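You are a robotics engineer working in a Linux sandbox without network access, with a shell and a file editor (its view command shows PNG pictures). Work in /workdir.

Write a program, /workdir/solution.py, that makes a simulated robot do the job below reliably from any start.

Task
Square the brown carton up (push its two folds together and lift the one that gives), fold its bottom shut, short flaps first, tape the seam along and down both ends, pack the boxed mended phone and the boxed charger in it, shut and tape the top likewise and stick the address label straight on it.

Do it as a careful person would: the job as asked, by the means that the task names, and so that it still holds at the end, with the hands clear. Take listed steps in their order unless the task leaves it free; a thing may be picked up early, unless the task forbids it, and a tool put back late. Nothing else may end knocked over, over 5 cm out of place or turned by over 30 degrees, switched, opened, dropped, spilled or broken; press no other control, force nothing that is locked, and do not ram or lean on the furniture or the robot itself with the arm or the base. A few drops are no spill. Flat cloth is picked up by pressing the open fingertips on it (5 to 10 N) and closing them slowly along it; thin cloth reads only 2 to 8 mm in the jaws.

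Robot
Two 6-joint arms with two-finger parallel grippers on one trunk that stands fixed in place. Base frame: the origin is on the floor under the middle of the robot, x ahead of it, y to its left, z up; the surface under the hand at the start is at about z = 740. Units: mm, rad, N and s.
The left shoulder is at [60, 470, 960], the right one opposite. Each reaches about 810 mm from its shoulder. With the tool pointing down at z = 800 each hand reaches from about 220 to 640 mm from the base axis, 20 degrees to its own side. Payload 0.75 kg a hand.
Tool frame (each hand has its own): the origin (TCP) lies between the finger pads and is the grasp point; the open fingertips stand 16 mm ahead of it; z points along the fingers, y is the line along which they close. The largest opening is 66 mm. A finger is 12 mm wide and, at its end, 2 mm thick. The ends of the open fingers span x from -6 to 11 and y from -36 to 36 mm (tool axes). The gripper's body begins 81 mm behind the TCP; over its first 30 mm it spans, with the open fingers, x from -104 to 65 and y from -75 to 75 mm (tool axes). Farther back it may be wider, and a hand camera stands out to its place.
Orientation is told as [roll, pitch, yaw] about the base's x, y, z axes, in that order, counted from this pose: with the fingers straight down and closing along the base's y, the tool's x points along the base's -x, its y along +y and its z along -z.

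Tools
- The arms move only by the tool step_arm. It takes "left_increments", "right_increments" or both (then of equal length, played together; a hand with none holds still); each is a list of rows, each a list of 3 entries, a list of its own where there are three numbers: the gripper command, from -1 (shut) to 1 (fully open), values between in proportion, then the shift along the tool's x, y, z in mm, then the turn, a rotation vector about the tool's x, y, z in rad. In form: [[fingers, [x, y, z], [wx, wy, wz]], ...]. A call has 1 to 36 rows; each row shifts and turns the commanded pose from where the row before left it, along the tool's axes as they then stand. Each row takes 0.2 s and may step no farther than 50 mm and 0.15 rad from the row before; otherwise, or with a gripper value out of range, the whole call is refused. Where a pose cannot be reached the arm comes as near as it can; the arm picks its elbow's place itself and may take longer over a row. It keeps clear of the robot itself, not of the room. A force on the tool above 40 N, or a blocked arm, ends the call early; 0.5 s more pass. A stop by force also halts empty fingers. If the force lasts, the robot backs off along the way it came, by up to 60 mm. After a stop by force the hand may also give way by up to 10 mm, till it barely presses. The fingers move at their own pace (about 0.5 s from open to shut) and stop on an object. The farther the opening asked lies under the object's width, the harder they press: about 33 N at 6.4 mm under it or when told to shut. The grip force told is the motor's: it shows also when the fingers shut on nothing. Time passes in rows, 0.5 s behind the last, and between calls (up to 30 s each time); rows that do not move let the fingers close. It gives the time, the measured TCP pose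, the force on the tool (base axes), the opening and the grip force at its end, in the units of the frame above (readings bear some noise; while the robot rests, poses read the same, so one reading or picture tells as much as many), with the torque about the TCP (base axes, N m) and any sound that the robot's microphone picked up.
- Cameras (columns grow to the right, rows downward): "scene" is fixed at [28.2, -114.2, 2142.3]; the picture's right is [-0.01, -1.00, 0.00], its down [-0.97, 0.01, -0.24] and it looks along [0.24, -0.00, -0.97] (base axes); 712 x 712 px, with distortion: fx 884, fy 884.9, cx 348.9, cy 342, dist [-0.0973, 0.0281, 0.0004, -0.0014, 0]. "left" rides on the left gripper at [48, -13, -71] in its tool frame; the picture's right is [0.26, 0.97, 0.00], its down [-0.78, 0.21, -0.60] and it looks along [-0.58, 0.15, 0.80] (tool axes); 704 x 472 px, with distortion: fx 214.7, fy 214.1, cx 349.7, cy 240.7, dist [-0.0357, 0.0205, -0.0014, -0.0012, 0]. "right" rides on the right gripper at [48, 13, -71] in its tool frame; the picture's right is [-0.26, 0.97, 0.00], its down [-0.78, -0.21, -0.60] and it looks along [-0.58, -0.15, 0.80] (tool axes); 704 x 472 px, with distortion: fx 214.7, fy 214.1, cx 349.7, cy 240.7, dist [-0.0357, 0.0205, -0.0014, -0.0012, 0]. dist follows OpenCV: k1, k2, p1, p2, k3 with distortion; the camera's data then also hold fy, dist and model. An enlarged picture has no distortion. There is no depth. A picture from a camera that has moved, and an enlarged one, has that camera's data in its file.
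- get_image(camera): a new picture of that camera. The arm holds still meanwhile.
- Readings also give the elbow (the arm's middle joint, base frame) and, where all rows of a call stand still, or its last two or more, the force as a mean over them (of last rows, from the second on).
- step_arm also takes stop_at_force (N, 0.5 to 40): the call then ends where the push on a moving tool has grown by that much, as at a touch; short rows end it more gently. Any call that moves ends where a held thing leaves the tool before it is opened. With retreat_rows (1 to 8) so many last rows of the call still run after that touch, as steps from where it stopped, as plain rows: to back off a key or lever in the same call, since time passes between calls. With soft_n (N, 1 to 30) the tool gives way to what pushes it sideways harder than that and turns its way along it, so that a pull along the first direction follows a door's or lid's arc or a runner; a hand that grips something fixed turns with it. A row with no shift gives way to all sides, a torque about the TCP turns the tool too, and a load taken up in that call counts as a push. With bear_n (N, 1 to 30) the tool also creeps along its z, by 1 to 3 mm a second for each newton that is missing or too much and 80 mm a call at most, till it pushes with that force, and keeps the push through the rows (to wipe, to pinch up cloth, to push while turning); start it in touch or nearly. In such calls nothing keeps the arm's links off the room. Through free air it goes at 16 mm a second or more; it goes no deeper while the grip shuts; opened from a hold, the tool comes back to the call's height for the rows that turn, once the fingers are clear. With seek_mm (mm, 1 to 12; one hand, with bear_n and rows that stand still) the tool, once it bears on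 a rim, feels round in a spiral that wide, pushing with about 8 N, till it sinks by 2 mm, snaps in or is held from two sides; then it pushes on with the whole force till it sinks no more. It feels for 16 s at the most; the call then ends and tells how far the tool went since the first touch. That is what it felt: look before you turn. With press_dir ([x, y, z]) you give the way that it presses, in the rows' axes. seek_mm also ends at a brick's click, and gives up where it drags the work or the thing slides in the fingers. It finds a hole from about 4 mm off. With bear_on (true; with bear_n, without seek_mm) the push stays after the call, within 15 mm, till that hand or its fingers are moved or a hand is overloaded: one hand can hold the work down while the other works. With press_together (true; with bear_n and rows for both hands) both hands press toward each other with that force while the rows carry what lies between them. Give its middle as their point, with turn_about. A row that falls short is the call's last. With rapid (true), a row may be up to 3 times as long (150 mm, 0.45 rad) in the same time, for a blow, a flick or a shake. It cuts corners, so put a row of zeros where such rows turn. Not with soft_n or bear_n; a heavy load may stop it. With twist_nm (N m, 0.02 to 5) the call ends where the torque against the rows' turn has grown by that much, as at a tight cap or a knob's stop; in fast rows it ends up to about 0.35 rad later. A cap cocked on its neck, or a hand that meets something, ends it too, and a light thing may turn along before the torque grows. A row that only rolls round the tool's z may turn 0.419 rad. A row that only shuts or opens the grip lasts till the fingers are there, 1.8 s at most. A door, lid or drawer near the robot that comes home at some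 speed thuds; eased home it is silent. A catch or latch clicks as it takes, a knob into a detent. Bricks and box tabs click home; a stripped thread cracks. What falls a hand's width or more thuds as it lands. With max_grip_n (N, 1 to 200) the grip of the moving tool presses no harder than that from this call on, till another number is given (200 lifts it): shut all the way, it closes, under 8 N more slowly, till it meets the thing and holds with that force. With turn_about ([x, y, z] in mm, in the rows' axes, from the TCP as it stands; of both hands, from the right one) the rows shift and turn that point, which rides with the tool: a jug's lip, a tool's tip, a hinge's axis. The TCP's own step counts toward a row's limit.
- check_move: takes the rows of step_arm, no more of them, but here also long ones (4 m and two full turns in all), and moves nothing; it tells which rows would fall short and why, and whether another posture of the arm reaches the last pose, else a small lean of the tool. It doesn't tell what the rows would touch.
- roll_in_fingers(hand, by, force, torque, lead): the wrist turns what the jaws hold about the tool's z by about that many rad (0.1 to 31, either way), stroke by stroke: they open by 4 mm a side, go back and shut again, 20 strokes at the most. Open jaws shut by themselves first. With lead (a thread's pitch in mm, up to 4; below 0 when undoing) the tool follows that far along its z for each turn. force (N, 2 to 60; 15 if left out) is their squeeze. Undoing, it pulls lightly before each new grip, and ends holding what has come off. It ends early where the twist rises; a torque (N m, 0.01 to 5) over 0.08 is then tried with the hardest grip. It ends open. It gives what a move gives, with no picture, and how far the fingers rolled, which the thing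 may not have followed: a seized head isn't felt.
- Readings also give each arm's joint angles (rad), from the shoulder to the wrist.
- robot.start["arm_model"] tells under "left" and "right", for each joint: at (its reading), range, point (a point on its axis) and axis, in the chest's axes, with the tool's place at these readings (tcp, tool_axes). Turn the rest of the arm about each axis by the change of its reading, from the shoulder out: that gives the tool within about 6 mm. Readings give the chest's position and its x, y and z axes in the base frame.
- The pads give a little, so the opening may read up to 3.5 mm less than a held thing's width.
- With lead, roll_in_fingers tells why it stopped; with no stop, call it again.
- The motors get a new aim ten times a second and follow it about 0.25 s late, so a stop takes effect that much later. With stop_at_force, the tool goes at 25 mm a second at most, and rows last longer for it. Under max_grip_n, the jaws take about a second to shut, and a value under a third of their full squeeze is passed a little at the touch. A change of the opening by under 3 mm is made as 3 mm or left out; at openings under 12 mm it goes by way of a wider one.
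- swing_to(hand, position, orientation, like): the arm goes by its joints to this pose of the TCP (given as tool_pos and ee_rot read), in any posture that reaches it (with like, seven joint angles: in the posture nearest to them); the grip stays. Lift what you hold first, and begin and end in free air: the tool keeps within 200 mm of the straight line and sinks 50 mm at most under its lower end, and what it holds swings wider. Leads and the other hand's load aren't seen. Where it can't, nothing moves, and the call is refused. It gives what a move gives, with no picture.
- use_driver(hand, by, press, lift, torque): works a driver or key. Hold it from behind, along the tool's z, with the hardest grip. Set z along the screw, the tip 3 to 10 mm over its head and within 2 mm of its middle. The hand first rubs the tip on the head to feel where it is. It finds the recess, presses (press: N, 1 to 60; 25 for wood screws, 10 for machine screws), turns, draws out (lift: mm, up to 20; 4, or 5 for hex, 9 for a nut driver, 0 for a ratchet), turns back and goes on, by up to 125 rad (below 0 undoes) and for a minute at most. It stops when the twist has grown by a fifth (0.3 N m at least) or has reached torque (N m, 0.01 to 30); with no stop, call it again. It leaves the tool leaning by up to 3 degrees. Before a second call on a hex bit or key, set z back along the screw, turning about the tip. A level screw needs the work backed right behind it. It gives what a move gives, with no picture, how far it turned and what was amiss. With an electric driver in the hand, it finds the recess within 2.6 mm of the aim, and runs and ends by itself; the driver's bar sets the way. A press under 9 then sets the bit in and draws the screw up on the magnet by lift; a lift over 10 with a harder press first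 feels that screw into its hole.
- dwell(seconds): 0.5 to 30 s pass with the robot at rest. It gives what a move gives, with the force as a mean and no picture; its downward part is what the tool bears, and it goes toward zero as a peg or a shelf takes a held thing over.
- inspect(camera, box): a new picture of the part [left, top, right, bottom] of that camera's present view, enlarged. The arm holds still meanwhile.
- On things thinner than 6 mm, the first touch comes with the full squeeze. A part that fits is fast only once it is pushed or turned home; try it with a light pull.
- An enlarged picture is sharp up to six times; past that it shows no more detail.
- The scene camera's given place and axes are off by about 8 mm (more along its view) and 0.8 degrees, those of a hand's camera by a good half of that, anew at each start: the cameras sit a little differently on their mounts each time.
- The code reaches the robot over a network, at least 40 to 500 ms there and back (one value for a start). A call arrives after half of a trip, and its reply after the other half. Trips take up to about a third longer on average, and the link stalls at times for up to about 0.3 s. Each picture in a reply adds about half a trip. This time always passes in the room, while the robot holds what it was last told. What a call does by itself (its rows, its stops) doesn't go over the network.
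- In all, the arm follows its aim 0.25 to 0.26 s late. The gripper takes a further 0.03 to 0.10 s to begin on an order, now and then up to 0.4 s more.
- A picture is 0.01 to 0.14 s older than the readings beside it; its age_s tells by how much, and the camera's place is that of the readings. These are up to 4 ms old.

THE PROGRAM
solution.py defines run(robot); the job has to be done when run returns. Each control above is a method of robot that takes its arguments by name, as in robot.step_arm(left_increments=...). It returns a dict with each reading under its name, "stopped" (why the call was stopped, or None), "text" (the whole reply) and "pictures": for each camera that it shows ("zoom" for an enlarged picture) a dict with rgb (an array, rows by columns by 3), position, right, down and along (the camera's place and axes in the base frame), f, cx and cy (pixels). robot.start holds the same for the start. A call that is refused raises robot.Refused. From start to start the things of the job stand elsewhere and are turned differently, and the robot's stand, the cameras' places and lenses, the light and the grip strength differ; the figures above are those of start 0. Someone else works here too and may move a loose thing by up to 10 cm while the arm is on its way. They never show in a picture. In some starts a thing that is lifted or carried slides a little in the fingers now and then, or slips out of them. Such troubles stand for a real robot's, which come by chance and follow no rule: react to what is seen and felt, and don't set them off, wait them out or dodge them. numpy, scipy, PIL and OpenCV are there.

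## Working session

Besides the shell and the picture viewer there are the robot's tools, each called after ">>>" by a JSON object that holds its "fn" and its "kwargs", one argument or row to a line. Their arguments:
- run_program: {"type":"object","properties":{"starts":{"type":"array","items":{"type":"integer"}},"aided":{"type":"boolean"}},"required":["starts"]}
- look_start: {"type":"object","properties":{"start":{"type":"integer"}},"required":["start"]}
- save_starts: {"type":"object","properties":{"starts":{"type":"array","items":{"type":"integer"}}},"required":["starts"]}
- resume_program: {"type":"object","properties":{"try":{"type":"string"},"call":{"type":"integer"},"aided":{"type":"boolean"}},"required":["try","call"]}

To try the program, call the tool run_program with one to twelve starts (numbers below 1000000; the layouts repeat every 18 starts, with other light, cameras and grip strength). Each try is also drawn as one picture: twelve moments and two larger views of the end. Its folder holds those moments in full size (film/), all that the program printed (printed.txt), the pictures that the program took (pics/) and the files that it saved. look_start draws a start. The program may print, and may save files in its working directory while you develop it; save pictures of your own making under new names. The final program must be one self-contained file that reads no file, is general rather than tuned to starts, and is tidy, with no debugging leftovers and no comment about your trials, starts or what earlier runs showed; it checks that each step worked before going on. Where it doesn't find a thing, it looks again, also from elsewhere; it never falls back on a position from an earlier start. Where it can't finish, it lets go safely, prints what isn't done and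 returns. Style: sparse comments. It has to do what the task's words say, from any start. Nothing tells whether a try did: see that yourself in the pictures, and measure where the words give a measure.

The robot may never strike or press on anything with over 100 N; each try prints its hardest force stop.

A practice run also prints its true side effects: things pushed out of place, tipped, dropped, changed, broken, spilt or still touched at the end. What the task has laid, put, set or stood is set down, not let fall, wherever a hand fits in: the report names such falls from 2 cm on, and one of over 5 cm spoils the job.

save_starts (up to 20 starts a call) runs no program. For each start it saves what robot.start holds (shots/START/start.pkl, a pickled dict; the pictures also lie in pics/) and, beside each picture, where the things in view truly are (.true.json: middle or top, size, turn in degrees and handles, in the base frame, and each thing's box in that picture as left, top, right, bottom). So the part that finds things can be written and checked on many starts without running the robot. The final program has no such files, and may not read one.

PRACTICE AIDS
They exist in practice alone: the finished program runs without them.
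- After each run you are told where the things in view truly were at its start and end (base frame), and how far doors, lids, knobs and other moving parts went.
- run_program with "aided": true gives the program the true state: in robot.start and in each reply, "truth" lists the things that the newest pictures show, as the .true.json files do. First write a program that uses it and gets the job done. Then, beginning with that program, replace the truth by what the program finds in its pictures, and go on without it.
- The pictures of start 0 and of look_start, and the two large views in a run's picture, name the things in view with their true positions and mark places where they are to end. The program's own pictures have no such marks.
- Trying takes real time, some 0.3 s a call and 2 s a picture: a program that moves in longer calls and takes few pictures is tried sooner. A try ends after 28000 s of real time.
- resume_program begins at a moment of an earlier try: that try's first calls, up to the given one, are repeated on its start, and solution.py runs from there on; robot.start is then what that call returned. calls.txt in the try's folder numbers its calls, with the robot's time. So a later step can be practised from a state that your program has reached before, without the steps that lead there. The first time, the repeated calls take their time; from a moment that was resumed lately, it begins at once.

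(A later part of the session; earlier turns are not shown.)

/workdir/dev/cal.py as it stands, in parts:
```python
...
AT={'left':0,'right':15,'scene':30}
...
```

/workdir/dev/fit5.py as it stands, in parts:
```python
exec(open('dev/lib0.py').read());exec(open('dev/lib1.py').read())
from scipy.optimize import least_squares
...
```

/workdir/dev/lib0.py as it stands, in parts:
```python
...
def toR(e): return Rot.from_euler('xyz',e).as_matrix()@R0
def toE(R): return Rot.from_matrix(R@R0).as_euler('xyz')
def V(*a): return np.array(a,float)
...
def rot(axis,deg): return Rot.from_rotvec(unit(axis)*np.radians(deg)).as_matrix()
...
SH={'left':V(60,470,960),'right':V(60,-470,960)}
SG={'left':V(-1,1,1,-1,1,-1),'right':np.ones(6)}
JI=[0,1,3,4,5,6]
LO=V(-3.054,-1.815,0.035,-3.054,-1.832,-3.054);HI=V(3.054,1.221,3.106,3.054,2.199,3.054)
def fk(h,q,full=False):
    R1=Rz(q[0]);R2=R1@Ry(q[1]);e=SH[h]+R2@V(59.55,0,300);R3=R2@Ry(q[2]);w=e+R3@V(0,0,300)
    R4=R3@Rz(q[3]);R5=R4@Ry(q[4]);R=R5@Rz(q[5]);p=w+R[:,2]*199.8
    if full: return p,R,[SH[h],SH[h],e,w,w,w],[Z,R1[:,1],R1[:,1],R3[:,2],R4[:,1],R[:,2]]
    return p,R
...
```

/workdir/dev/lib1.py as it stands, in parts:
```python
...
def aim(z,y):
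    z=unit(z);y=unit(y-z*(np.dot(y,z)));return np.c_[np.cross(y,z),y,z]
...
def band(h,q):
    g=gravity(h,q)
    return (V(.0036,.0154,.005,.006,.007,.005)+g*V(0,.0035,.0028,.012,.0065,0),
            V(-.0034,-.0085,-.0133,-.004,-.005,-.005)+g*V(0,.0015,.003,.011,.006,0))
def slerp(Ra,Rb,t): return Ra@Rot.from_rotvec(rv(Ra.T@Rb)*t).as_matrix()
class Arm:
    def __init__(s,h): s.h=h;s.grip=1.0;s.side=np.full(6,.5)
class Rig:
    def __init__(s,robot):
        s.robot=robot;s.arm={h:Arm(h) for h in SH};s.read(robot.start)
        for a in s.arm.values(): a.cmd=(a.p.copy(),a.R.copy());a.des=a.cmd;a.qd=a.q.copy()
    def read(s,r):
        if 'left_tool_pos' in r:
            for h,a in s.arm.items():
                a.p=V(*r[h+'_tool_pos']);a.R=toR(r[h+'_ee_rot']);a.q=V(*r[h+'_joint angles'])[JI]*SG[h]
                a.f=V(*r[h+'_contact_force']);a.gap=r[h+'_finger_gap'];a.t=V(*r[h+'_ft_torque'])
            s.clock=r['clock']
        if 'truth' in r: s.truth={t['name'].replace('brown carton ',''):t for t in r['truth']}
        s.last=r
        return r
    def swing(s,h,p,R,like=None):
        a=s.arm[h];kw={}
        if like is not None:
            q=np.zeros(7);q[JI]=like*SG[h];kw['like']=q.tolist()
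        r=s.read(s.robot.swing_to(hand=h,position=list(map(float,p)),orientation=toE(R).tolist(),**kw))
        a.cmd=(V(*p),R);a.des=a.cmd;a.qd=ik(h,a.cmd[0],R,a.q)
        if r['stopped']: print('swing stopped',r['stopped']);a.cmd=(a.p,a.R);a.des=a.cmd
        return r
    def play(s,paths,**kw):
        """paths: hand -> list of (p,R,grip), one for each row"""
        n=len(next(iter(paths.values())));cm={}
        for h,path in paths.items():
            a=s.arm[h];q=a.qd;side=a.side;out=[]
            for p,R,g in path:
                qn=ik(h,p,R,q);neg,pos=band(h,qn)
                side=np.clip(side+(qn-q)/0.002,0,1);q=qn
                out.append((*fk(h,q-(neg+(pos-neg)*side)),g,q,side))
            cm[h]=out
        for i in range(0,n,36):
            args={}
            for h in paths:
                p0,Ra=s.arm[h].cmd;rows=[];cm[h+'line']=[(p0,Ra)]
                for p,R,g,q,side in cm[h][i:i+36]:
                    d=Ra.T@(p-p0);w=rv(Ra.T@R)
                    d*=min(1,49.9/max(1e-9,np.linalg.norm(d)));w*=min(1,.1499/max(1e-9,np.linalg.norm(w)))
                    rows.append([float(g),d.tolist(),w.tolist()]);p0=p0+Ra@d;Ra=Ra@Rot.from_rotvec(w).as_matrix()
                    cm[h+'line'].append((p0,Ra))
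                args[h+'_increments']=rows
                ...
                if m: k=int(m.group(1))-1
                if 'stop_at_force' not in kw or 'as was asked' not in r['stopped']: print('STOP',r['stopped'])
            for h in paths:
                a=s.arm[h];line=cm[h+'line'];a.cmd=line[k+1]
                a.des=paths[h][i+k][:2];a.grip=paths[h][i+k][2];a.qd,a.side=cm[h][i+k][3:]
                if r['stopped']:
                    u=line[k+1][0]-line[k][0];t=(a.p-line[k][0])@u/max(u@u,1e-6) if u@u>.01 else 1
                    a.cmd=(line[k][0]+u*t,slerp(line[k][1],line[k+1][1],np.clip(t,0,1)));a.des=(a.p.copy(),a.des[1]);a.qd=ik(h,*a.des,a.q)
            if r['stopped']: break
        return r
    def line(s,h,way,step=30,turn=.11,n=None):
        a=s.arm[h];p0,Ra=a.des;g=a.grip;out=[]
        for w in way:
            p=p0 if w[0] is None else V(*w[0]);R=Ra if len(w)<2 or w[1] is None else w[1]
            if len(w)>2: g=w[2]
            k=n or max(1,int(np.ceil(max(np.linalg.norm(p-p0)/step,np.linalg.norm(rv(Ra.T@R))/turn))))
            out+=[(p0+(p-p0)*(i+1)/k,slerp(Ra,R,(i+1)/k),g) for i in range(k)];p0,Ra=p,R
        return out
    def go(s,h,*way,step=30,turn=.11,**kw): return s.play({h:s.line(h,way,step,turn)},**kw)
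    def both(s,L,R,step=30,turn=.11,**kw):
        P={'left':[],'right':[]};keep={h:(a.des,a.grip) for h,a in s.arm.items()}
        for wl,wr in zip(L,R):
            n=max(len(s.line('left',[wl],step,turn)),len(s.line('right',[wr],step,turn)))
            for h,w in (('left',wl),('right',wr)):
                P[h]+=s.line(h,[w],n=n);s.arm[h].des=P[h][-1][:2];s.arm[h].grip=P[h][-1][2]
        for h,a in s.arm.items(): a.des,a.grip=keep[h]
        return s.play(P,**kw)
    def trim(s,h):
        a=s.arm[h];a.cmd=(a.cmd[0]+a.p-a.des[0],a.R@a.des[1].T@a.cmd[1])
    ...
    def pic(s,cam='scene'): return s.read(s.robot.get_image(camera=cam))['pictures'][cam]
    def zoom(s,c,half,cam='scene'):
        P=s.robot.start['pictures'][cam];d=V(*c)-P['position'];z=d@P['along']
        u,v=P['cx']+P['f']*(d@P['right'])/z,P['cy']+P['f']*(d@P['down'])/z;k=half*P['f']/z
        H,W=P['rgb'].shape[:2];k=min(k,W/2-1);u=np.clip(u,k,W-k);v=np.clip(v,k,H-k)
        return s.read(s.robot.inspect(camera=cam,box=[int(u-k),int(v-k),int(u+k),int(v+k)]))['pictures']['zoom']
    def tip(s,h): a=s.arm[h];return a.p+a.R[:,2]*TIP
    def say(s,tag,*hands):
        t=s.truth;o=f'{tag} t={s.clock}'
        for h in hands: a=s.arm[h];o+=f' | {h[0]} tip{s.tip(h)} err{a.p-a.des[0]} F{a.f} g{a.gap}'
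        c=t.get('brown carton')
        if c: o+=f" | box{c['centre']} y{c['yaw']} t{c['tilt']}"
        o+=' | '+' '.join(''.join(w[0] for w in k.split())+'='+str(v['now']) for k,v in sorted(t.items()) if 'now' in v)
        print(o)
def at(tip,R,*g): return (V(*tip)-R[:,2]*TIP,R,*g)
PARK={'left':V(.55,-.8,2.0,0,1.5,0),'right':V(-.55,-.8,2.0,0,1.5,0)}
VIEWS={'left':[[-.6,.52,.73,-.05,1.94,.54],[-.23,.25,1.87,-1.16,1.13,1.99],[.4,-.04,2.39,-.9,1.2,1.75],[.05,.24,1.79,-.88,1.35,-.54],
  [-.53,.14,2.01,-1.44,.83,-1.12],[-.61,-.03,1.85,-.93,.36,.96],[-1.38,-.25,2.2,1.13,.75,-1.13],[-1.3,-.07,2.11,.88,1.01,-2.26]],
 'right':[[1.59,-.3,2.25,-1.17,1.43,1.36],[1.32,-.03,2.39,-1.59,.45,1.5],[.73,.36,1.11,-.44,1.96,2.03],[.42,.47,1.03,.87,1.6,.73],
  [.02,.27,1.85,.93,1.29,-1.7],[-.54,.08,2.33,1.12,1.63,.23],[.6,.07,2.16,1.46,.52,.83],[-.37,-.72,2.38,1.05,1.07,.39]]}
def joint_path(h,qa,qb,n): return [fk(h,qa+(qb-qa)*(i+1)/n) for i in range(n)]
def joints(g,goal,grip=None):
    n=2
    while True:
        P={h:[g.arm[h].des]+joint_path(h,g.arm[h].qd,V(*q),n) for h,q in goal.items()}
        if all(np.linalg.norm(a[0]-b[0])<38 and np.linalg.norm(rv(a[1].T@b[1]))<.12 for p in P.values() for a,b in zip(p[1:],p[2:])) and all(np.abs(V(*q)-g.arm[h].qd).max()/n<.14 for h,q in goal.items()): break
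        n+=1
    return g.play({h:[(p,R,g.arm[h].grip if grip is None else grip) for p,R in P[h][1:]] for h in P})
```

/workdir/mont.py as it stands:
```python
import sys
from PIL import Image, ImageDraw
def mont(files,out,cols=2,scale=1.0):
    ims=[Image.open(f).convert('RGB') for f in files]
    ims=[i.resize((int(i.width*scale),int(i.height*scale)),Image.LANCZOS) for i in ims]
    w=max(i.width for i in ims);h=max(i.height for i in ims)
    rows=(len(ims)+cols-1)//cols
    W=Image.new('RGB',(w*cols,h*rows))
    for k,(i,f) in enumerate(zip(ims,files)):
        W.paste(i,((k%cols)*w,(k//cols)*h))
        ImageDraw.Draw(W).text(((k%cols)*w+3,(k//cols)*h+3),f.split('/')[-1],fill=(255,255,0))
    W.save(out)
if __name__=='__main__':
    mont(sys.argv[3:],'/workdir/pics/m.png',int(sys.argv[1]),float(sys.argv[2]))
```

```bash
cd /workdir
python3 - <<'EOF'
s=open('dev/lib1.py').read()
s=s.replace("s.h=h;s.grip=1.0;","s.h=h;s.grip=1.0;s.y=np.zeros(15);")
s=s.replace("for a in s.arm.values(): a.cmd=(a.p.copy(),a.R.copy());a.des=a.cmd;a.qd=a.q.copy()",
"""for a in s.arm.values():
            a.cmd=fk(a.h,a.q-np.mean(band(a.h,a.q),0)*0);a.des=(a.p,a.R);a.qd=a.q.copy()
        s.x=np.zeros(36)
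    def setcal(s,x):
        s.x=x
        for h,a in s.arm.items(): a.y=x[AT[h]:][:15];a.des=a.fk(a.qd)
        s.read(s.last)""")
s=s.replace("class Rig:","""    def fk(s,q): p,R=fk(s.h,q+s.y[:6]);return p+s.y[12:],R
    def ik(s,p,R,near): return ik(s.h,p-s.y[12:],R,near+s.y[:6])-s.y[:6]
class Rig:""")
s=s.replace("a.p=V(*r[h+'_tool_pos']);a.R=toR(r[h+'_ee_rot']);a.q=V(*r[h+'_joint angles'])[JI]*SG[h]",
"a.raw=(V(*r[h+'_tool_pos']),toR(r[h+'_ee_rot']));a.q=ik(h,*a.raw,V(*r[h+'_joint angles'])[JI]*SG[h]);a.p,a.R=a.fk(a.q)")
s=s.replace("        s.last=r\n","        if 'left_tool_pos' in r: s.last=r\n")
a=s.index("    def swing(");b=s.index("    def play(")
s=s[:a]+'''    def swing(s,h,p,R,like=None):
        a=s.arm[h];q=a.ik(V(*p),R,a.qd if like is None else like);pc,Rc=fk(h,q);j=np.zeros(7);j[JI]=q*SG[h]
        r=s.read(s.robot.swing_to(hand=h,position=pc.tolist(),orientation=toE(Rc).tolist(),like=j.tolist()))
        a.cmd=(pc,Rc);a.side=np.clip(.5+(q-a.qd)/.002,0,1);a.des=(V(*p),R);a.qd=q
        if r['stopped']: print('swing stopped',r['stopped']);a.cmd=a.raw;a.des=(a.p,a.R);a.qd=a.q
        return r
'''+s[b:]
s=s.replace("qn=ik(h,p,R,q);neg,pos","qn=a.ik(p,R,q)\n                if np.linalg.norm(a.fk(qn)[0]-p)>1 or (qn<LO).any() or (qn>HI).any() or np.abs(qn-q).max()>.4: print('IK',h,p,qn.round(2).tolist())\n                neg,pos")
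a=s.index("                if r['stopped']:\n                    u=");b=s.index("            if r['stopped']: break")
s=s[:a]+'''                if r['stopped']:
                    u=line[k+1][0]-line[k][0];t=1+(a.p-a.des[0])@u/max(u@u,1e-6) if u@u>.01 else 1
                    a.cmd=(line[k][0]+u*t,slerp(line[k][1],line[k+1][1],np.clip(t,0,1)))
                    if 'now the measured' in r['stopped']: a.cmd=a.raw
                    a.des=(a.p.copy(),a.R.copy());a.qd=a.q.copy()
'''+s[b:]
s=s.replace("return [fk(h,qa+(qb-qa)*(i+1)/n) for i in range(n)]","return [h.fk(qa+(qb-qa)*(i+1)/n) for i in range(n)]").replace("joint_path(h,g.arm[h].qd","joint_path(g.arm[h],g.arm[h].qd")
s=s.replace("if 'truth' in r: s.truth={t['name'].replace('brown carton ',''):t for t in r['truth']}","if 'truth' in r: s.truth={t['name'].replace('brown carton ',''):t for t in r['truth']};s.seen.update(s.truth)")
s=s.replace("s.robot=robot;","s.robot=robot;s.seen={};")
s=s.replace("o+=f' | {h[0]} tip{s.tip(h)} err{a.p-a.des[0]} F{a.f} g{a.gap}'","o+=f' |{h[0]} {s.tip(h).round().astype(int).tolist()} e{(a.p-a.des[0]).round().astype(int).tolist()} F{a.f.round().astype(int).tolist()} g{a.gap}'")
s=s.replace("        print(o)\n","        print(o.replace(', ',',').replace('.0,',',').replace('.0]',']').replace('.0 ',' '))\n")
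open('dev/lib1.py','w').write(s)
import numpy as np
with open('dev/known.py','w') as f:
    f.write('KNOWN={\n')
    for k,e in ((10,(4,-3)),(15,(-.2,-4)),(17,(3.1,-2.6))):
        x=np.load(f'runs/008_start{k}/x.npy')
        for o in (12,27,30): x[o:o+2]-=e
        f.write(f'{k}:np.array({x.round(5).tolist()}),\n')
    f.write('}\n')
EOF
cat > b.sh <<'EOF'
#!/bin/bash
cd /workdir; cat dev/lib0.py dev/lib1.py dev/cal.py dev/known.py "$@" > solution.py; python3 -m py_compile solution.py; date
EOF
chmod +x b.sh
cat > dev/e3.py <<'EOF'
def run(robot):
    g=Rig(robot);t=g.truth;g.setcal(KNOWN[17])
    c=V(*t['brown carton']['centre']);yaw=np.radians(t['brown carton']['yaw'])
    u=V(np.cos(yaw),np.sin(yaw),0);v=np.cross(Z,u)   # u: to the right, v: away
    c[2]=740;A=c-u*111;C=c+u*262
    RL=lambda al: aim(-Z*np.cos(np.radians(al))+u*np.sin(np.radians(al)),-u)
    RR=lambda al: aim(-Z*np.cos(np.radians(al))-u*np.sin(np.radians(al)),-u)
    g.swing('left',*at(A-u*15+Z*150,RL(25)));g.swing('right',*at(C+u*15+Z*150,RR(15)))
    g.both([at(A-u*15+Z*25,RL(25),-1)],[at(C+u*15+Z*25,RR(15),-1)]);g.say('above','left','right')
    zl,zr=1,2
    g.both([at(A-u*15+Z*(zl),RL(25))],[at(C+u*15+Z*(zr),RR(15))],step=5);g.say('down','left','right')
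    g.both([at(A+u*8+Z*(zl),RL(25))],[at(C-u*5+Z*(zr),RR(15))],step=5);g.say('push','left','right')
    g.pic('right');g.pic('left')
    for th in (5,10,20,30,45,60,75,90):
        d=150*(1-np.cos(np.radians(th)));h=150*np.sin(np.radians(th))
        g.both([at(A+u*(8+d*.8)+Z*(zl),RL(max(25,th-45)))],[at(C-u*(5+d*.2)+Z*(zr+h-max(0,th-20)*.3),RR(15+th/6))],step=6);g.say(f'th{th}','left','right')
        if th in (20,60,90): g.zoom(c+u*75+Z*50,260)
    p=g.arm['right'].des[0]
    for k in (20,40,80,120):
        g.go('right',(p+u*k,),step=8);g.say(f'back{k}','left','right')
    g.read(robot.dwell(seconds=10));g.say('dwell')
    g.zoom(c+u*75+Z*50,260)
EOF
./b.sh dev/e3.py
```

```text
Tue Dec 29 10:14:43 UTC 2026
```

>>> {"fn": "run_program", "kwargs": {
  "starts": [17],
  "aided": true
}}

```text
start 17: the program ran to its end; ended at 43 s after 24 calls; force stops 2, the hardest at 56 N; side effects: none; picture: runs/009_start17/film.png
truly, at the start (base frame, mm): brown carton middle [435.0, -138.0, 742.0], turned -92.0 degrees; boxed mended phone middle [252.0, 91.0, 765.0], turned -98.0 degrees; brown carton inside top [390.0, -136.0, 818.0], turned -92.0 degrees; boxed charger middle [347.0, 77.0, 755.0], turned 167.0 degrees; address label middle [523.0, 110.0, 815.0], turned -62.0 degrees; brown carton back wall middle [430.0, -288.0, 751.0], turned to 178.0 degrees (shut 90.0, open 0.0); brown carton back bottom flap middle [341.0, -285.0, 751.0], turned to 0.0 degrees (shut 90.0, open 0.0); brown carton back top flap middle [518.0, -291.0, 751.0], turned to 0.0 degrees (shut 90.0, open 0.0); brown carton front bottom flap middle [346.0, -135.0, 742.0], turned to 0.0 degrees (shut 90.0, open 0.0); brown carton left wall middle [436.0, -103.0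, 748.0], turned to 2.0 degrees (shut 90.0, open 0.0); brown carton left bottom flap middle [351.0, -100.0, 748.0], turned to 0.0 degrees (shut 90.0, open 0.0); brown carton front top flap middle [523.0, -141.0, 742.0], turned to 0.0 degrees (shut 90.0, open 0.0); brown carton left top flap middle [521.0, -106.0, 748.0], turned to 0.0 degrees (shut 90.0, open 0.0); label feeder middle [546.0, 122.0, 777.0], turned -62.0 degrees; red tape gun middle [394.0, -521.0, 769.0], turned 10.0 degrees; leaflet middle [716.0, -282.0, 873.0], turned -97.0 degrees
truly, at the end (base frame, mm): brown carton middle [457.0, -173.0, 742.0], turned -95.0 degrees; boxed mended phone middle [252.0, 91.0, 765.0], turned -98.0 degrees; brown carton inside top [412.0, -169.0, 818.0], turned -95.0 degrees; boxed charger middle [347.0, 77.0, 755.0], turned 167.0 degrees; address label middle [524.0, 110.0, 815.0], turned -62.0 degrees; brown carton left wall middle [460.0, -138.0, 748.0], turned to 2.0 degrees (shut 90.0, open 0.0); brown carton left top flap middle [544.0, -145.0, 748.0], turned to 0.2 degrees (shut 90.0, open 0.0); brown carton left bottom flap middle [375.0, -131.0, 748.0], turned to -0.0 degrees (shut 90.0, open 0.0); red tape gun middle [394.0, -522.0, 769.0], turned 10.0 degrees; brown carton front top flap middle [545.0, -180.0, 742.0], turned to 0.1 degrees (shut 90.0, open 0.0); brown carton front bottom flap middle [368.0, -165.0, 742.0], turned to 0.4 degrees (shut 90.0, open 0.0); label feeder middle [546.0, 122.0, 777.0], turned -62.0 degrees; orange press pad middle [490.0, -704.0, 767.0], turned -90.0 degrees; press pad rest middle [490.0, -704.0, 752.0], turned -90.0 degrees; brown carton right wall middle [441.0, -357.0, 744.0], turned to 2.0 degrees (shut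 90.0, open 0.0); brown carton right top flap middle [526.0, -364.0, 744.0], turned to 0.0 degrees (shut 90.0, open 0.0)
truly, parts that move: brown carton back wall turns from 90 (shut) to 0 (open) degrees: 178 at the start, 178 to 178 on the way, 178 at the end; brown carton back bottom flap turns from 90 (shut) to 0 (open) degrees: 0 at the start, 0 to 0 on the way, 0 at the end; brown carton back top flap turns from 90 (shut) to 0 (open) degrees: 0 at the start, 0 to 0.4 on the way, 0.4 at the end; brown carton front bottom flap turns from 90 (shut) to 0 (open) degrees: 0 at the start, 0 to 0.7 on the way, 0.4 at the end; brown carton left wall turns from 90 (shut) to 0 (open) degrees: 2 at the start, 2 to 2 on the way, 2 at the end; brown carton left bottom flap turns from 90 (shut) to 0 (open) degrees: 0 at the start, -0.4 to 0 on the way, -0 at the end; brown carton front top flap turns from 90 (shut) to 0 (open) degrees: 0 at the start, 0 to 0.1 on the way, 0.1 at the end; brown carton left top flap turns from 90 (shut) to 0 (open) degrees: 0 at the start, 0 to 0.2 on the way, 0.2 at the end
.37, -0.3, 1.15, -0.74]
IK left [440.5 -78.1 755.5] [-0.88, 1.42, 0.2, -0.29, 1.23, -0.77]
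IK left [438.6 -83.2 755.5] [-0.89, 1.42, 0.2, -0.29, 1.22, -0.77]
IK left [436.7 -88.3 755.5] [-0.89, 1.42, 0.2, -0.29, 1.22, -0.78]
th60 t=20.9 |l [466,-50,744] e[29,45,3] F[-13,29,1] g0 |r [434,-403,856] e[6,-22,-4] F[-1,-17,1] g0 | box[455,-157,777] y-95 t18 | bbf=0 btf=0 bw=178 fbf=0 ftf=-0 lbf=0 ltf=0 lw=2 rbf=-0 rw=2.0
IK left [436.5 -93.8 755.4] [-0.9, 1.42, 0.2, -0.3, 1.2, -0.77]
IK left [436.3 -99.3 755.2] [-0.9, 1.42, 0.2, -0.31, 1.19, -0.77]
IK left [ 436.2 -104.9  755.1] [-0.9, 1.42, 0.2, -0.32, 1.17, -0.77]
IK left [ 436.  -110.4  755. ] [-0.91, 1.43, 0.2, -0.34, 1.16, -0.76]
IK left [ 435.8 -116.   754.9] [-0.91, 1.43, 0.2, -0.35, 1.14, -0.76]
th75 t=23.4 |l [466,-60,741] e[30,63,0] F[-7,36,7] g0 |r [438,-407,869] e[10,-34,-1] F[-2,-26,7] g0 | box[456,-165,780] y-95 t20 | bbf=0 btf=0 bw=178 fbf=0.7 ftf=-0 lbf=-0.4 ltf=0 lw=2 rbf=-0 rtf=-0 rw=2.0
IK left [ 435.6 -121.5  754.3] [-0.9, 1.44, 0.2, -0.4, 1.1, -0.73]
IK left [ 435.4 -127.   753.8] [-0.9, 1.45, 0.2, -0.44, 1.05, -0.7]
IK left [ 435.2 -132.6  753.3] [-0.9, 1.46, 0.2, -0.5, 1.01, -0.67]
IK left [ 435.  -138.1  752.8] [-0.9, 1.47, 0.2, -0.55, 0.97, -0.63]
IK left [ 434.8 -143.7  752.3] [-0.89, 1.49, 0.2, -0.61, 0.93, -0.59]
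STOP stopped in row 2 (left hand): the force on the tool passed its limit at 56 N (the readings are from after the stop); the commanded pose is now the measured one
th90 t=24.5 |l [468,-68,741] e[0,0,0] F[5,5,-2] g0 |r [439,-415,869] e[0,0,0] F[0,-9,2] g0 | box[458,-173,780] y-95 t20 | btf=0 bw=178 fbf=0.7 ftf=-0 lbf=-0.4 ltf=0 lw=2 rbf=-0 rtf=-0 rw=2.0
back20 t=26.5 |l [467,-60,742] e[-1,7,1] F[-5,6,1] g0 |r [439,-428,872] e[1,7,4] F[-4,2,-1] g0 | box[457,-173,742] y-95 t0 | btf=0.4 bw=178 fbf=0.4 ftf=0.1 lbf=-0 ltf=0.2 lw=2 rbf=0.2 rtf=0 rw=2.0
back40 t=28 |l [467,-60,742] e[-1,7,1] F[-4,5,1] g0 |r [440,-448,875] e[2,7,6] F[-5,1,-1] g0 | box[457,-173,742] y-95 t0 | bw=178 fbf=0.4 ftf=0.1 lbf=-0 ltf=0.2 lw=2 rbf=0.2 rtf=0 rw=2.0
back80 t=29.8 |l [467,-61,742] e[-1,7,1] F[-4,4,1] g0 |r [438,-488,875] e[2,6,6] F[-4,3,0] g0 | box[457,-173,742] y-95 t0 | bw=178 fbf=0.4 ftf=0.1 lbf=-0 ltf=0.2 lw=2 rbf=0.2 rtf=0 rw=2.0
back120 t=31.8 |l [467,-61,742] e[-1,6,2] F[-3,4,1] g0 |r [437,-528,875] e[2,7,6] F[-4,3,0] g0 | box[457,-173,742] y-95 t0 | fbf=0.4 ftf=0.1 lbf=-0 ltf=0.2 lw=2 rtf=0 rw=2.0
dwell t=42.6 | box[457,-173,742] y-95 t0 | fbf=0.4 ftf=0.1 lbf=-0 ltf=0.2 lw=2 rtf=0 rw=2.0
```

```bash
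cd /workdir; grep -v ^IK runs/009_start17/printed.txt | head -14 | cut -c1-150; grep -c ^IK runs/009_start17/printed.txt; grep ^IK runs/009_start17/printed.txt | head -3;  python3 mont.py 3 0.7 $(ls runs/009_start17/pics/*.png | grep -v /000 | head -5)
```

```text
above t=4.9 |l [440,-11,767] e[0,1,2] F[2,-2,1] g0 |r [424,-415,765] e[-1,-1,0] F[1,0,2] g0 | box[435,-138,742] y-92 t0 | bbf=0 btf=0 bw=178 fbf=0 ftf
down t=6.8 |l [441,-14,749] e[1,-2,8] F[-9,7,9] g0 |r [425,-416,743] e[-1,-1,1] F[1,1,3] g0 | box[435,-138,742] y-92 t0 | bbf=0 btf=0 bw=178 fbf=0 ftf
push t=8.6 |l [442,-29,741] e[3,6,0] F[-10,16,5] g0 |r [427,-401,742] e[1,-6,0] F[-6,-8,7] g0 | box[437,-140,742] y-92 t0 | bbf=0 btf=0 bw=178 fbf=0 f
th5 t=11.2 |l [444,-29,741] e[5,6,0] F[-9,16,5] g0 |r [427,-401,753] e[1,-6,-2] F[6,-7,-3] g0 | box[438,-140,745] y-92 t2 | bbf=0 btf=0 bw=178 fbf=0 f
th10 t=12.6 |l [444,-30,741] e[5,7,0] F[-8,14,4] g0 |r [426,-400,766] e[0,-5,-2] F[2,-5,-3] g0 | box[437,-140,749] y-93 t4 | bbf=0 btf=0 bw=178 fbf=0 
th20 t=14.5 |l [446,-32,741] e[7,10,0] F[-9,19,7] g0 |r [428,-399,794] e[1,-6,0] F[0,-4,-4] g0 | box[439,-142,757] y-93 t8 | bbf=0 btf=0 bw=178 fbf=0 
th30 t=16.8 |l [449,-36,741] e[11,15,0] F[-12,25,10] g0 |r [428,-400,814] e[2,-9,0] F[-1,-7,-3] g0 | box[442,-146,763] y-93 t11 | bbf=0 btf=0 bw=178 f
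STOP stopped in row 5 (left hand): the force on the tool passed its limit at 40 N (the readings are from after the stop); the commanded pose is now th
th45 t=18.5 |l [455,-44,741] e[0,0,0] F[10,-10,3] g0 |r [433,-403,835] e[0,0,0] F[1,-1,2] g0 | box[448,-152,769] y-94 t14 | bbf=0 btf=0 bw=178 fbf=0 f
th60 t=20.9 |l [466,-50,744] e[29,45,3] F[-13,29,1] g0 |r [434,-403,856] e[6,-22,-4] F[-1,-17,1] g0 | box[455,-157,777] y-95 t18 | bbf=0 btf=0 bw=178 
th75 t=23.4 |l [466,-60,741] e[30,63,0] F[-7,36,7] g0 |r [438,-407,869] e[10,-34,-1] F[-2,-26,7] g0 | box[456,-165,780] y-95 t20 | bbf=0 btf=0 bw=178 
STOP stopped in row 2 (left hand): the force on the tool passed its limit at 56 N (the readings are from after the stop); the commanded pose is now th
th90 t=24.5 |l [468,-68,741] e[0,0,0] F[5,5,-2] g0 |r [439,-415,869] e[0,0,0] F[0,-9,2] g0 | box[458,-173,780] y-95 t20 | btf=0 bw=178 fbf=0.7 ftf=-0 
back20 t=26.5 |l [467,-60,742] e[-1,7,1] F[-5,6,1] g0 |r [439,-428,872] e[1,7,4] F[-4,2,-1] g0 | box[457,-173,742] y-95 t0 | btf=0.4 bw=178 fbf=0.4 ft
18
IK left [449.8 -52.7 755.5] [-0.85, 1.22, 0.58, -0.31, 1.06, -0.69]
IK left [448.  -57.8 755.5] [-0.85, 1.24, 0.54, -0.31, 1.08, -0.7]
IK left [446.1 -62.8 755.5] [-0.86, 1.27, 0.5, -0.3, 1.09, -0.71]
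```

View /workdir/pics/m.png

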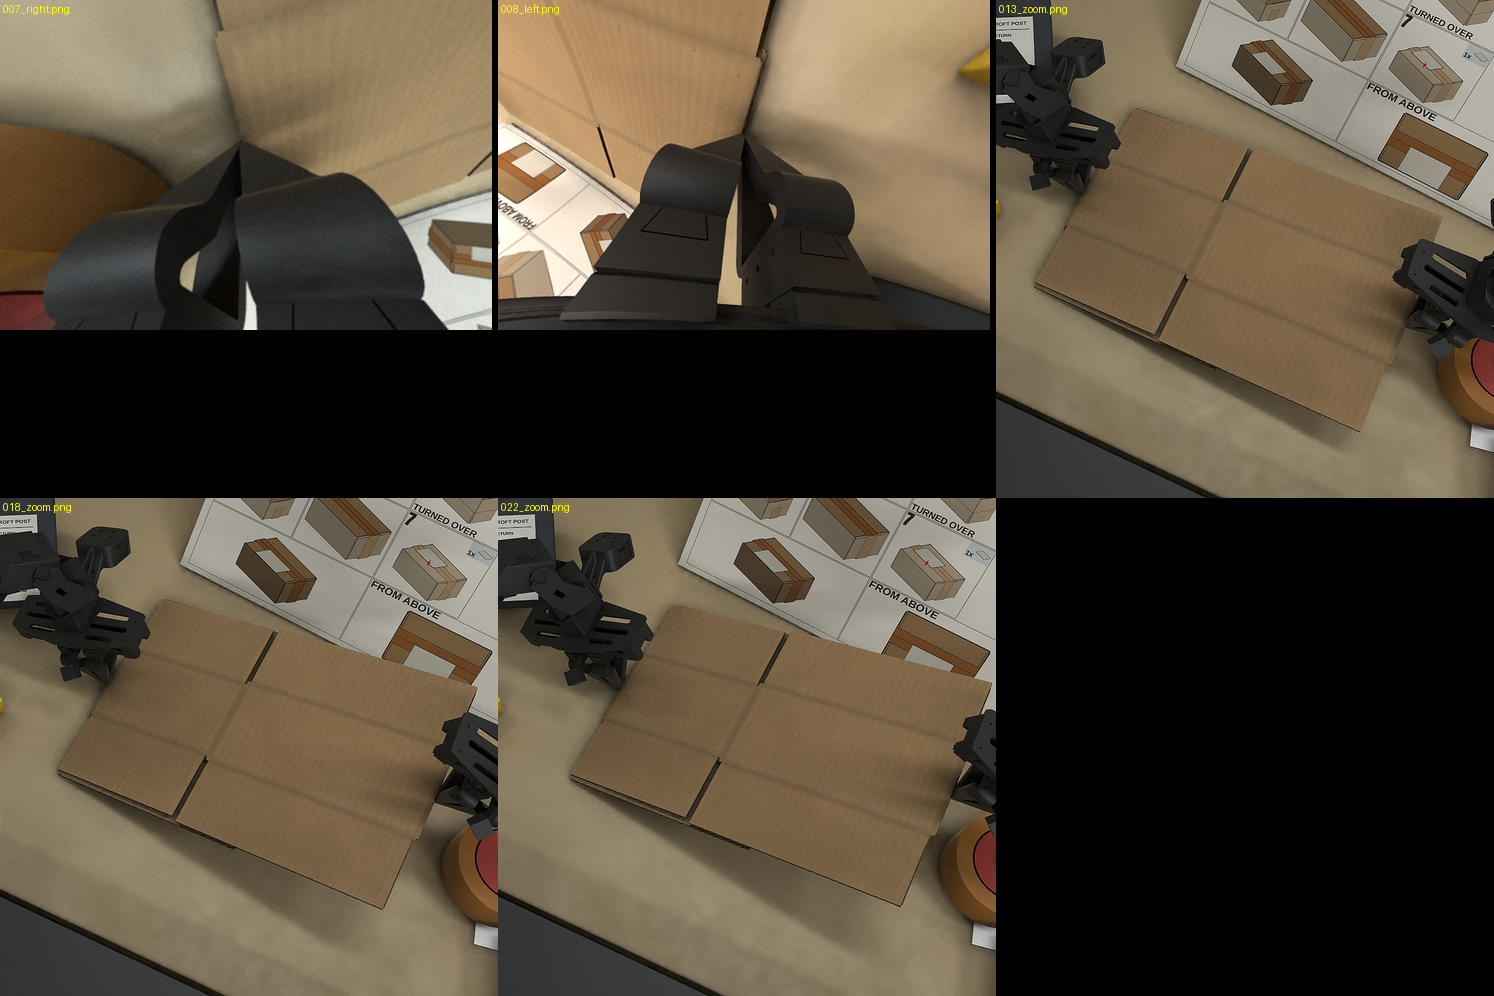

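```bash
cd /workdir; python3 - <<'EOF'
s=open('dev/lib1.py').read()
s=s.replace("print('IK',h,p,qn.round(2).tolist())","bad=(h,p,qn.round(2).tolist())")
s=s.replace("side=a.side;out=[]","side=a.side;out=[];bad=None")
s=s.replace("            cm[h]=out\n","            cm[h]=out\n            if bad: print('IK',*bad)\n")
s=s.replace("""' '.join(''.join(w[0] for w in k.split())+'='+str(v['now']) for k,v in sorted(t.items()) if 'now' in v)""","""' '.join(''.join(w[0] for w in k.split())+'='+str(v['now']) for k,v in sorted(t.items()) if 'now' in v and abs(v['now'])>1.5 and k!='back wall')""")
s+='''
def frame(g):
    t=g.truth.get('brown carton') or g.seen['brown carton'];c=V(*t['centre']);yaw=np.radians(t['yaw']);u=V(np.cos(yaw),np.sin(yaw),0)
    return V(c[0],c[1],740),u,np.cross(Z,u)
def lean(d,al): return -Z*np.cos(np.radians(al))+d*np.sin(np.radians(al))
def drag(g,goal,gyaw):
    c,u,v=frame(g);u2=rot(Z,gyaw)@X;k=110
    R=aim(-Z,-u);R2=aim(-Z,-u2);goal=V(*goal,740)
    g.swing('right',*at(c+u*k+Z*120,R));g.go('right',at(c+u*k+Z*25,R,1));g.go('right',at(c+u*k+Z*7,R),step=5);g.say('press','right')
    g.go('right',at(goal+u2*k+Z*7,R2),step=12);g.say('dragged','right');g.go('right',at(goal+u2*k+Z*80,R2))
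'''
open('dev/lib1.py','w').write(s)
EOF
cat > dev/e6.py <<'EOF'
def run(robot):
    g=Rig(robot);g.setcal(KNOWN[17])
    drag(g,(345,-150),-90)
    first=True
    for zl,zr in ((1,7),(1,9),(1,11),(3,7),(3,9),(3,11),(5,7),(5,9),(5,11)):
        c,u,v=frame(g);A=c-u*111;C=c+u*261
        RL=aim(lean(u,18),-u);RR=aim(lean(-u,12),-u)
        L=lambda p:at(p-RL[:,1]*33,RL,1);R=lambda p:at(p+RR[:,1]*33,RR,1)
        if first: g.swing('left',*L(A-u*10+Z*120)[:2]);g.both([L(A-u*10+Z*30)],[R(C+u*10+Z*30)]);first=False
        g.both([L(A-u*10+Z*20),L(A-u*10+Z*zl),L(A-u*3+Z*zl)],[R(C+u*10+Z*20),R(C+u*10+Z*zr),R(C+u*3+Z*zr)],step=6)
        for h in SH: g.trim(h)
        g.both([L(A+u*5+Z*zl)],[R(C-u*7+Z*zr)],step=4);g.say(f'{zl},{zr} push','left','right')
        g.both([L(A+u*10+Z*zl)],[R(C-u*18+Z*zr)],step=4);g.say('   more','left','right')
        g.both([L(A+u*10+Z*zl)],[R(C-u*18+Z*(zr+10))],step=4);g.say('   lift','left','right')
        if g.truth['left wall']['now']>4: g.pic('right');g.pic('left')
        g.both([L(A+u*10+Z*zl),L(A-u*10+Z*zl),L(A-u*10+Z*20)],[R(C-u*18+Z*zr),R(C+u*10+Z*zr),R(C+u*10+Z*20)],step=6)
EOF
./b.sh dev/e6.py
```

```text
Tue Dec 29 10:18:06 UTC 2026
```

>>> {"fn": "run_program", "kwargs": {
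  "starts": [17],
  "aided": true
}}

```text
start 17: the program ran to its end; ended at 105 s after 66 calls; force stops 0; side effects: none; picture: runs/010_start17/film.png
truly, at the start (base frame, mm): brown carton middle [435.0, -138.0, 742.0], turned -92.0 degrees; boxed mended phone middle [252.0, 91.0, 765.0], turned -98.0 degrees; brown carton inside top [390.0, -136.0, 818.0], turned -92.0 degrees; boxed charger middle [347.0, 77.0, 755.0], turned 167.0 degrees; address label middle [523.0, 110.0, 815.0], turned -62.0 degrees; brown carton back wall middle [430.0, -288.0, 751.0], turned to 178.0 degrees (shut 90.0, open 0.0); brown carton back bottom flap middle [341.0, -285.0, 751.0], turned to 0.0 degrees (shut 90.0, open 0.0); brown carton back top flap middle [518.0, -291.0, 751.0], turned to 0.0 degrees (shut 90.0, open 0.0); brown carton front bottom flap middle [346.0, -135.0, 742.0], turned to 0.0 degrees (shut 90.0, open 0.0); brown carton left wall middle [436.0, -103.0, 748.0], turned to 2.0 degrees (shut 90.0, open 0.0); brown carton left bottom flap middle [351.0, -100.0, 748.0], turned to 0.0 degrees (shut 90.0, open 0.0); brown carton front top flap middle [523.0, -141.0, 742.0], turned to 0.0 degrees (shut 90.0, open 0.0); brown carton left top flap middle [521.0, -106.0, 748.0], turned to 0.0 degrees (shut 90.0, open 0.0); label feeder middle [546.0, 122.0, 777.0], turned -62.0 degrees; red tape gun middle [394.0, -521.0, 769.0], turned 10.0 degrees; leaflet middle [716.0, -282.0, 873.0], turned -97.0 degrees
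truly, at the end (base frame, mm): brown carton middle [372.0, -128.0, 742.0], turned -97.0 degrees; boxed mended phone middle [252.0, 91.0, 765.0], turned -98.0 degrees; brown carton inside top [328.0, -122.0, 818.0], turned -97.0 degrees; boxed charger middle [347.0, 77.0, 755.0], turned 167.0 degrees; address label middle [523.0, 110.0, 815.0], turned -62.0 degrees; brown carton left wall middle [376.0, -93.0, 748.0], turned to 2.0 degrees (shut 90.0, open 0.0); brown carton back wall middle [353.0, -276.0, 751.0], turned to 178.0 degrees (shut 90.0, open 0.0); brown carton left bottom flap middle [292.0, -82.0, 748.0], turned to 0.0 degrees (shut 90.0, open 0.0); brown carton left top flap middle [460.0, -103.0, 748.0], turned to 0.0 degrees (shut 90.0, open 0.0); brown carton back top flap middle [441.0, -287.0, 751.0], turned to 0.0 degrees (shut 90.0, open 0.0); brown carton front bottom flap middle [284.0, -117.0, 742.0], turned to 0.0 degrees (shut 90.0, open 0.0); brown carton front top flap middle [460.0, -139.0, 742.0], turned to 0.0 degrees (shut 90.0, open 0.0); brown carton back bottom flap middle [265.0, -265.0, 751.0], turned to 0.0 degrees (shut 90.0, open 0.0); red tape gun middle [394.0, -521.0, 769.0], turned 10.0 degrees; label feeder middle [546.0, 122.0, 777.0], turned -62.0 degrees; orange press pad middle [490.0, -704.0, 767.0], turned -90.0 degrees
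truly, parts that move: brown carton back wall turns from 90 (shut) to 0 (open) degrees: 178 at the start, 174.1 to 178 on the way, 178 at the end; brown carton back bottom flap turns from 90 (shut) to 0 (open) degrees: 0 at the start, 0 to 0 on the way, 0 at the end; brown carton back top flap turns from 90 (shut) to 0 (open) degrees: 0 at the start, 0 to 0 on the way, 0 at the end; brown carton front bottom flap turns from 90 (shut) to 0 (open) degrees: 0 at the start, 0 to 0 on the way, 0 at the end; brown carton left wall turns from 90 (shut) to 0 (open) degrees: 2 at the start, 2 to 5.9 on the way, 2 at the end; brown carton left bottom flap turns from 90 (shut) to 0 (open) degrees: 0 at the start, 0 to 0 on the way, 0 at the end; brown carton front top flap turns from 90 (shut) to 0 (open) degrees: 0 at the start, 0 to 0 on the way, 0 at the end; brown carton left top flap turns from 90 (shut) to 0 (open) degrees: 0 at the start, 0 to 0 on the way, 0 at the end
66 |r [344,-372,753] e[1,-5,-1] F[-5,-8,3] g66 | box[356,-146,742] y-93 t0 | lw=2.0
   more t=48.8 |l [367,-65,751] e[8,11,-2] F[-8,26,7] g66 |r [344,-370,753] e[0,-13,-1] F[-7,-20,11] g66.1 | box[360,-144,742] y-94 t0 | lw=2.0
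   lift t=50.3 |l [368,-65,751] e[9,11,-2] F[-8,25,7] g66.1 |r [343,-368,760] e[-1,-12,-4] F[-2,-18,-4] g66.1 | box[361,-143,744] y-94 t1 | lw=2.0
3,9 push t=56.6 |l [363,-64,753] e[2,4,0] F[-8,16,4] g66 |r [345,-368,755] e[0,-4,-1] F[-3,-8,4] g66 | box[358,-142,742] y-93 t0 | lw=2.0
   more t=58 |l [368,-63,753] e[7,10,0] F[-7,23,9] g66 |r [348,-366,755] e[2,-13,-1] F[-6,-20,8] g66.1 | box[362,-141,742] y-94 t0 | lw=2.0
   lift t=59.5 |l [370,-62,753] e[9,11,0] F[-6,23,10] g66.1 |r [347,-365,764] e[1,-11,-2] F[1,-18,-4] g66.1 | box[363,-140,742] y-94 t0 | lw=5.7
3,11 push t=67 |l [367,-62,754] e[2,3,1] F[-7,15,5] g66 |r [344,-366,757] e[0,-5,-1] F[-7,-9,6] g66 | box[360,-141,742] y-95 t0 | lw=2.0
   more t=68.5 |l [373,-59,753] e[9,11,0] F[-8,23,8] g66 |r [345,-362,756] e[0,-12,-1] F[-7,-20,9] g66.1 | box[365,-137,742] y-95 t0 | lw=2.0
   lift t=70 |l [374,-59,753] e[10,12,0] F[-9,26,9] g66.1 |r [344,-362,763] e[0,-11,-5] F[-2,-16,-5] g66.1 | box[365,-137,742] y-96 t0 | lw=4.7
5,7 push t=77.5 |l [371,-59,754] e[3,4,-1] F[-8,15,3] g66 |r [342,-363,753] e[0,-5,0] F[-4,-8,2] g66 | box[363,-137,742] y-95 t0 | lw=2.0
   more t=79 |l [379,-56,753] e[11,11,-2] F[-7,24,7] g66 |r [344,-359,753] e[0,-12,-1] F[-7,-18,6] g66.1 | box[368,-134,742] y-96 t0 | lw=2.0
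   lift t=80.5 |l [380,-56,753] e[12,12,-2] F[-7,24,7] g66 |r [342,-358,761] e[-1,-11,-3] F[-1,-16,-4] g66.1 | box[369,-133,742] y-97 t0 | lw=5.1
5,9 push t=88 |l [375,-56,754] e[3,4,-1] F[-8,15,3] g66 |r [341,-359,756] e[0,-4,0] F[-5,-8,4] g66 | box[366,-134,742] y-96 t0 | lw=2.0
   more t=89.6 |l [382,-52,753] e[9,12,-2] F[-7,25,7] g66 |r [344,-354,755] e[1,-11,-1] F[-7,-17,3] g66.1 | box[371,-130,742] y-96 t0 | lw=2.0
   lift t=91 |l [383,-52,753] e[10,12,-2] F[-7,23,7] g66 |r [341,-353,764] e[-2,-10,-2] F[0,-14,-6] g66.1 | box[371,-129,742] y-97 t0 | lw=5.3
5,11 push t=98.4 |l [378,-52,754] e[2,4,-1] F[-7,15,4] g66 |r [343,-355,757] e[-1,-4,0] F[-5,-7,2] g66 | box[369,-130,742] y-97 t0 | lw=2.0
   more t=99.9 |l [384,-50,753] e[9,11,-2] F[-7,21,6] g66 |r [345,-352,757] e[-1,-11,-1] F[-7,-18,7] g66.1 | box[374,-128,742] y-97 t0 | lw=2.0
   lift t=101.3 |l [385,-49,753] e[10,12,-2] F[-6,21,6] g66 |r [344,-351,764] e[-2,-10,-4] F[-2,-16,-5] g66.1 | box[374,-127,742] y-98 t0 | lw=5.0
```

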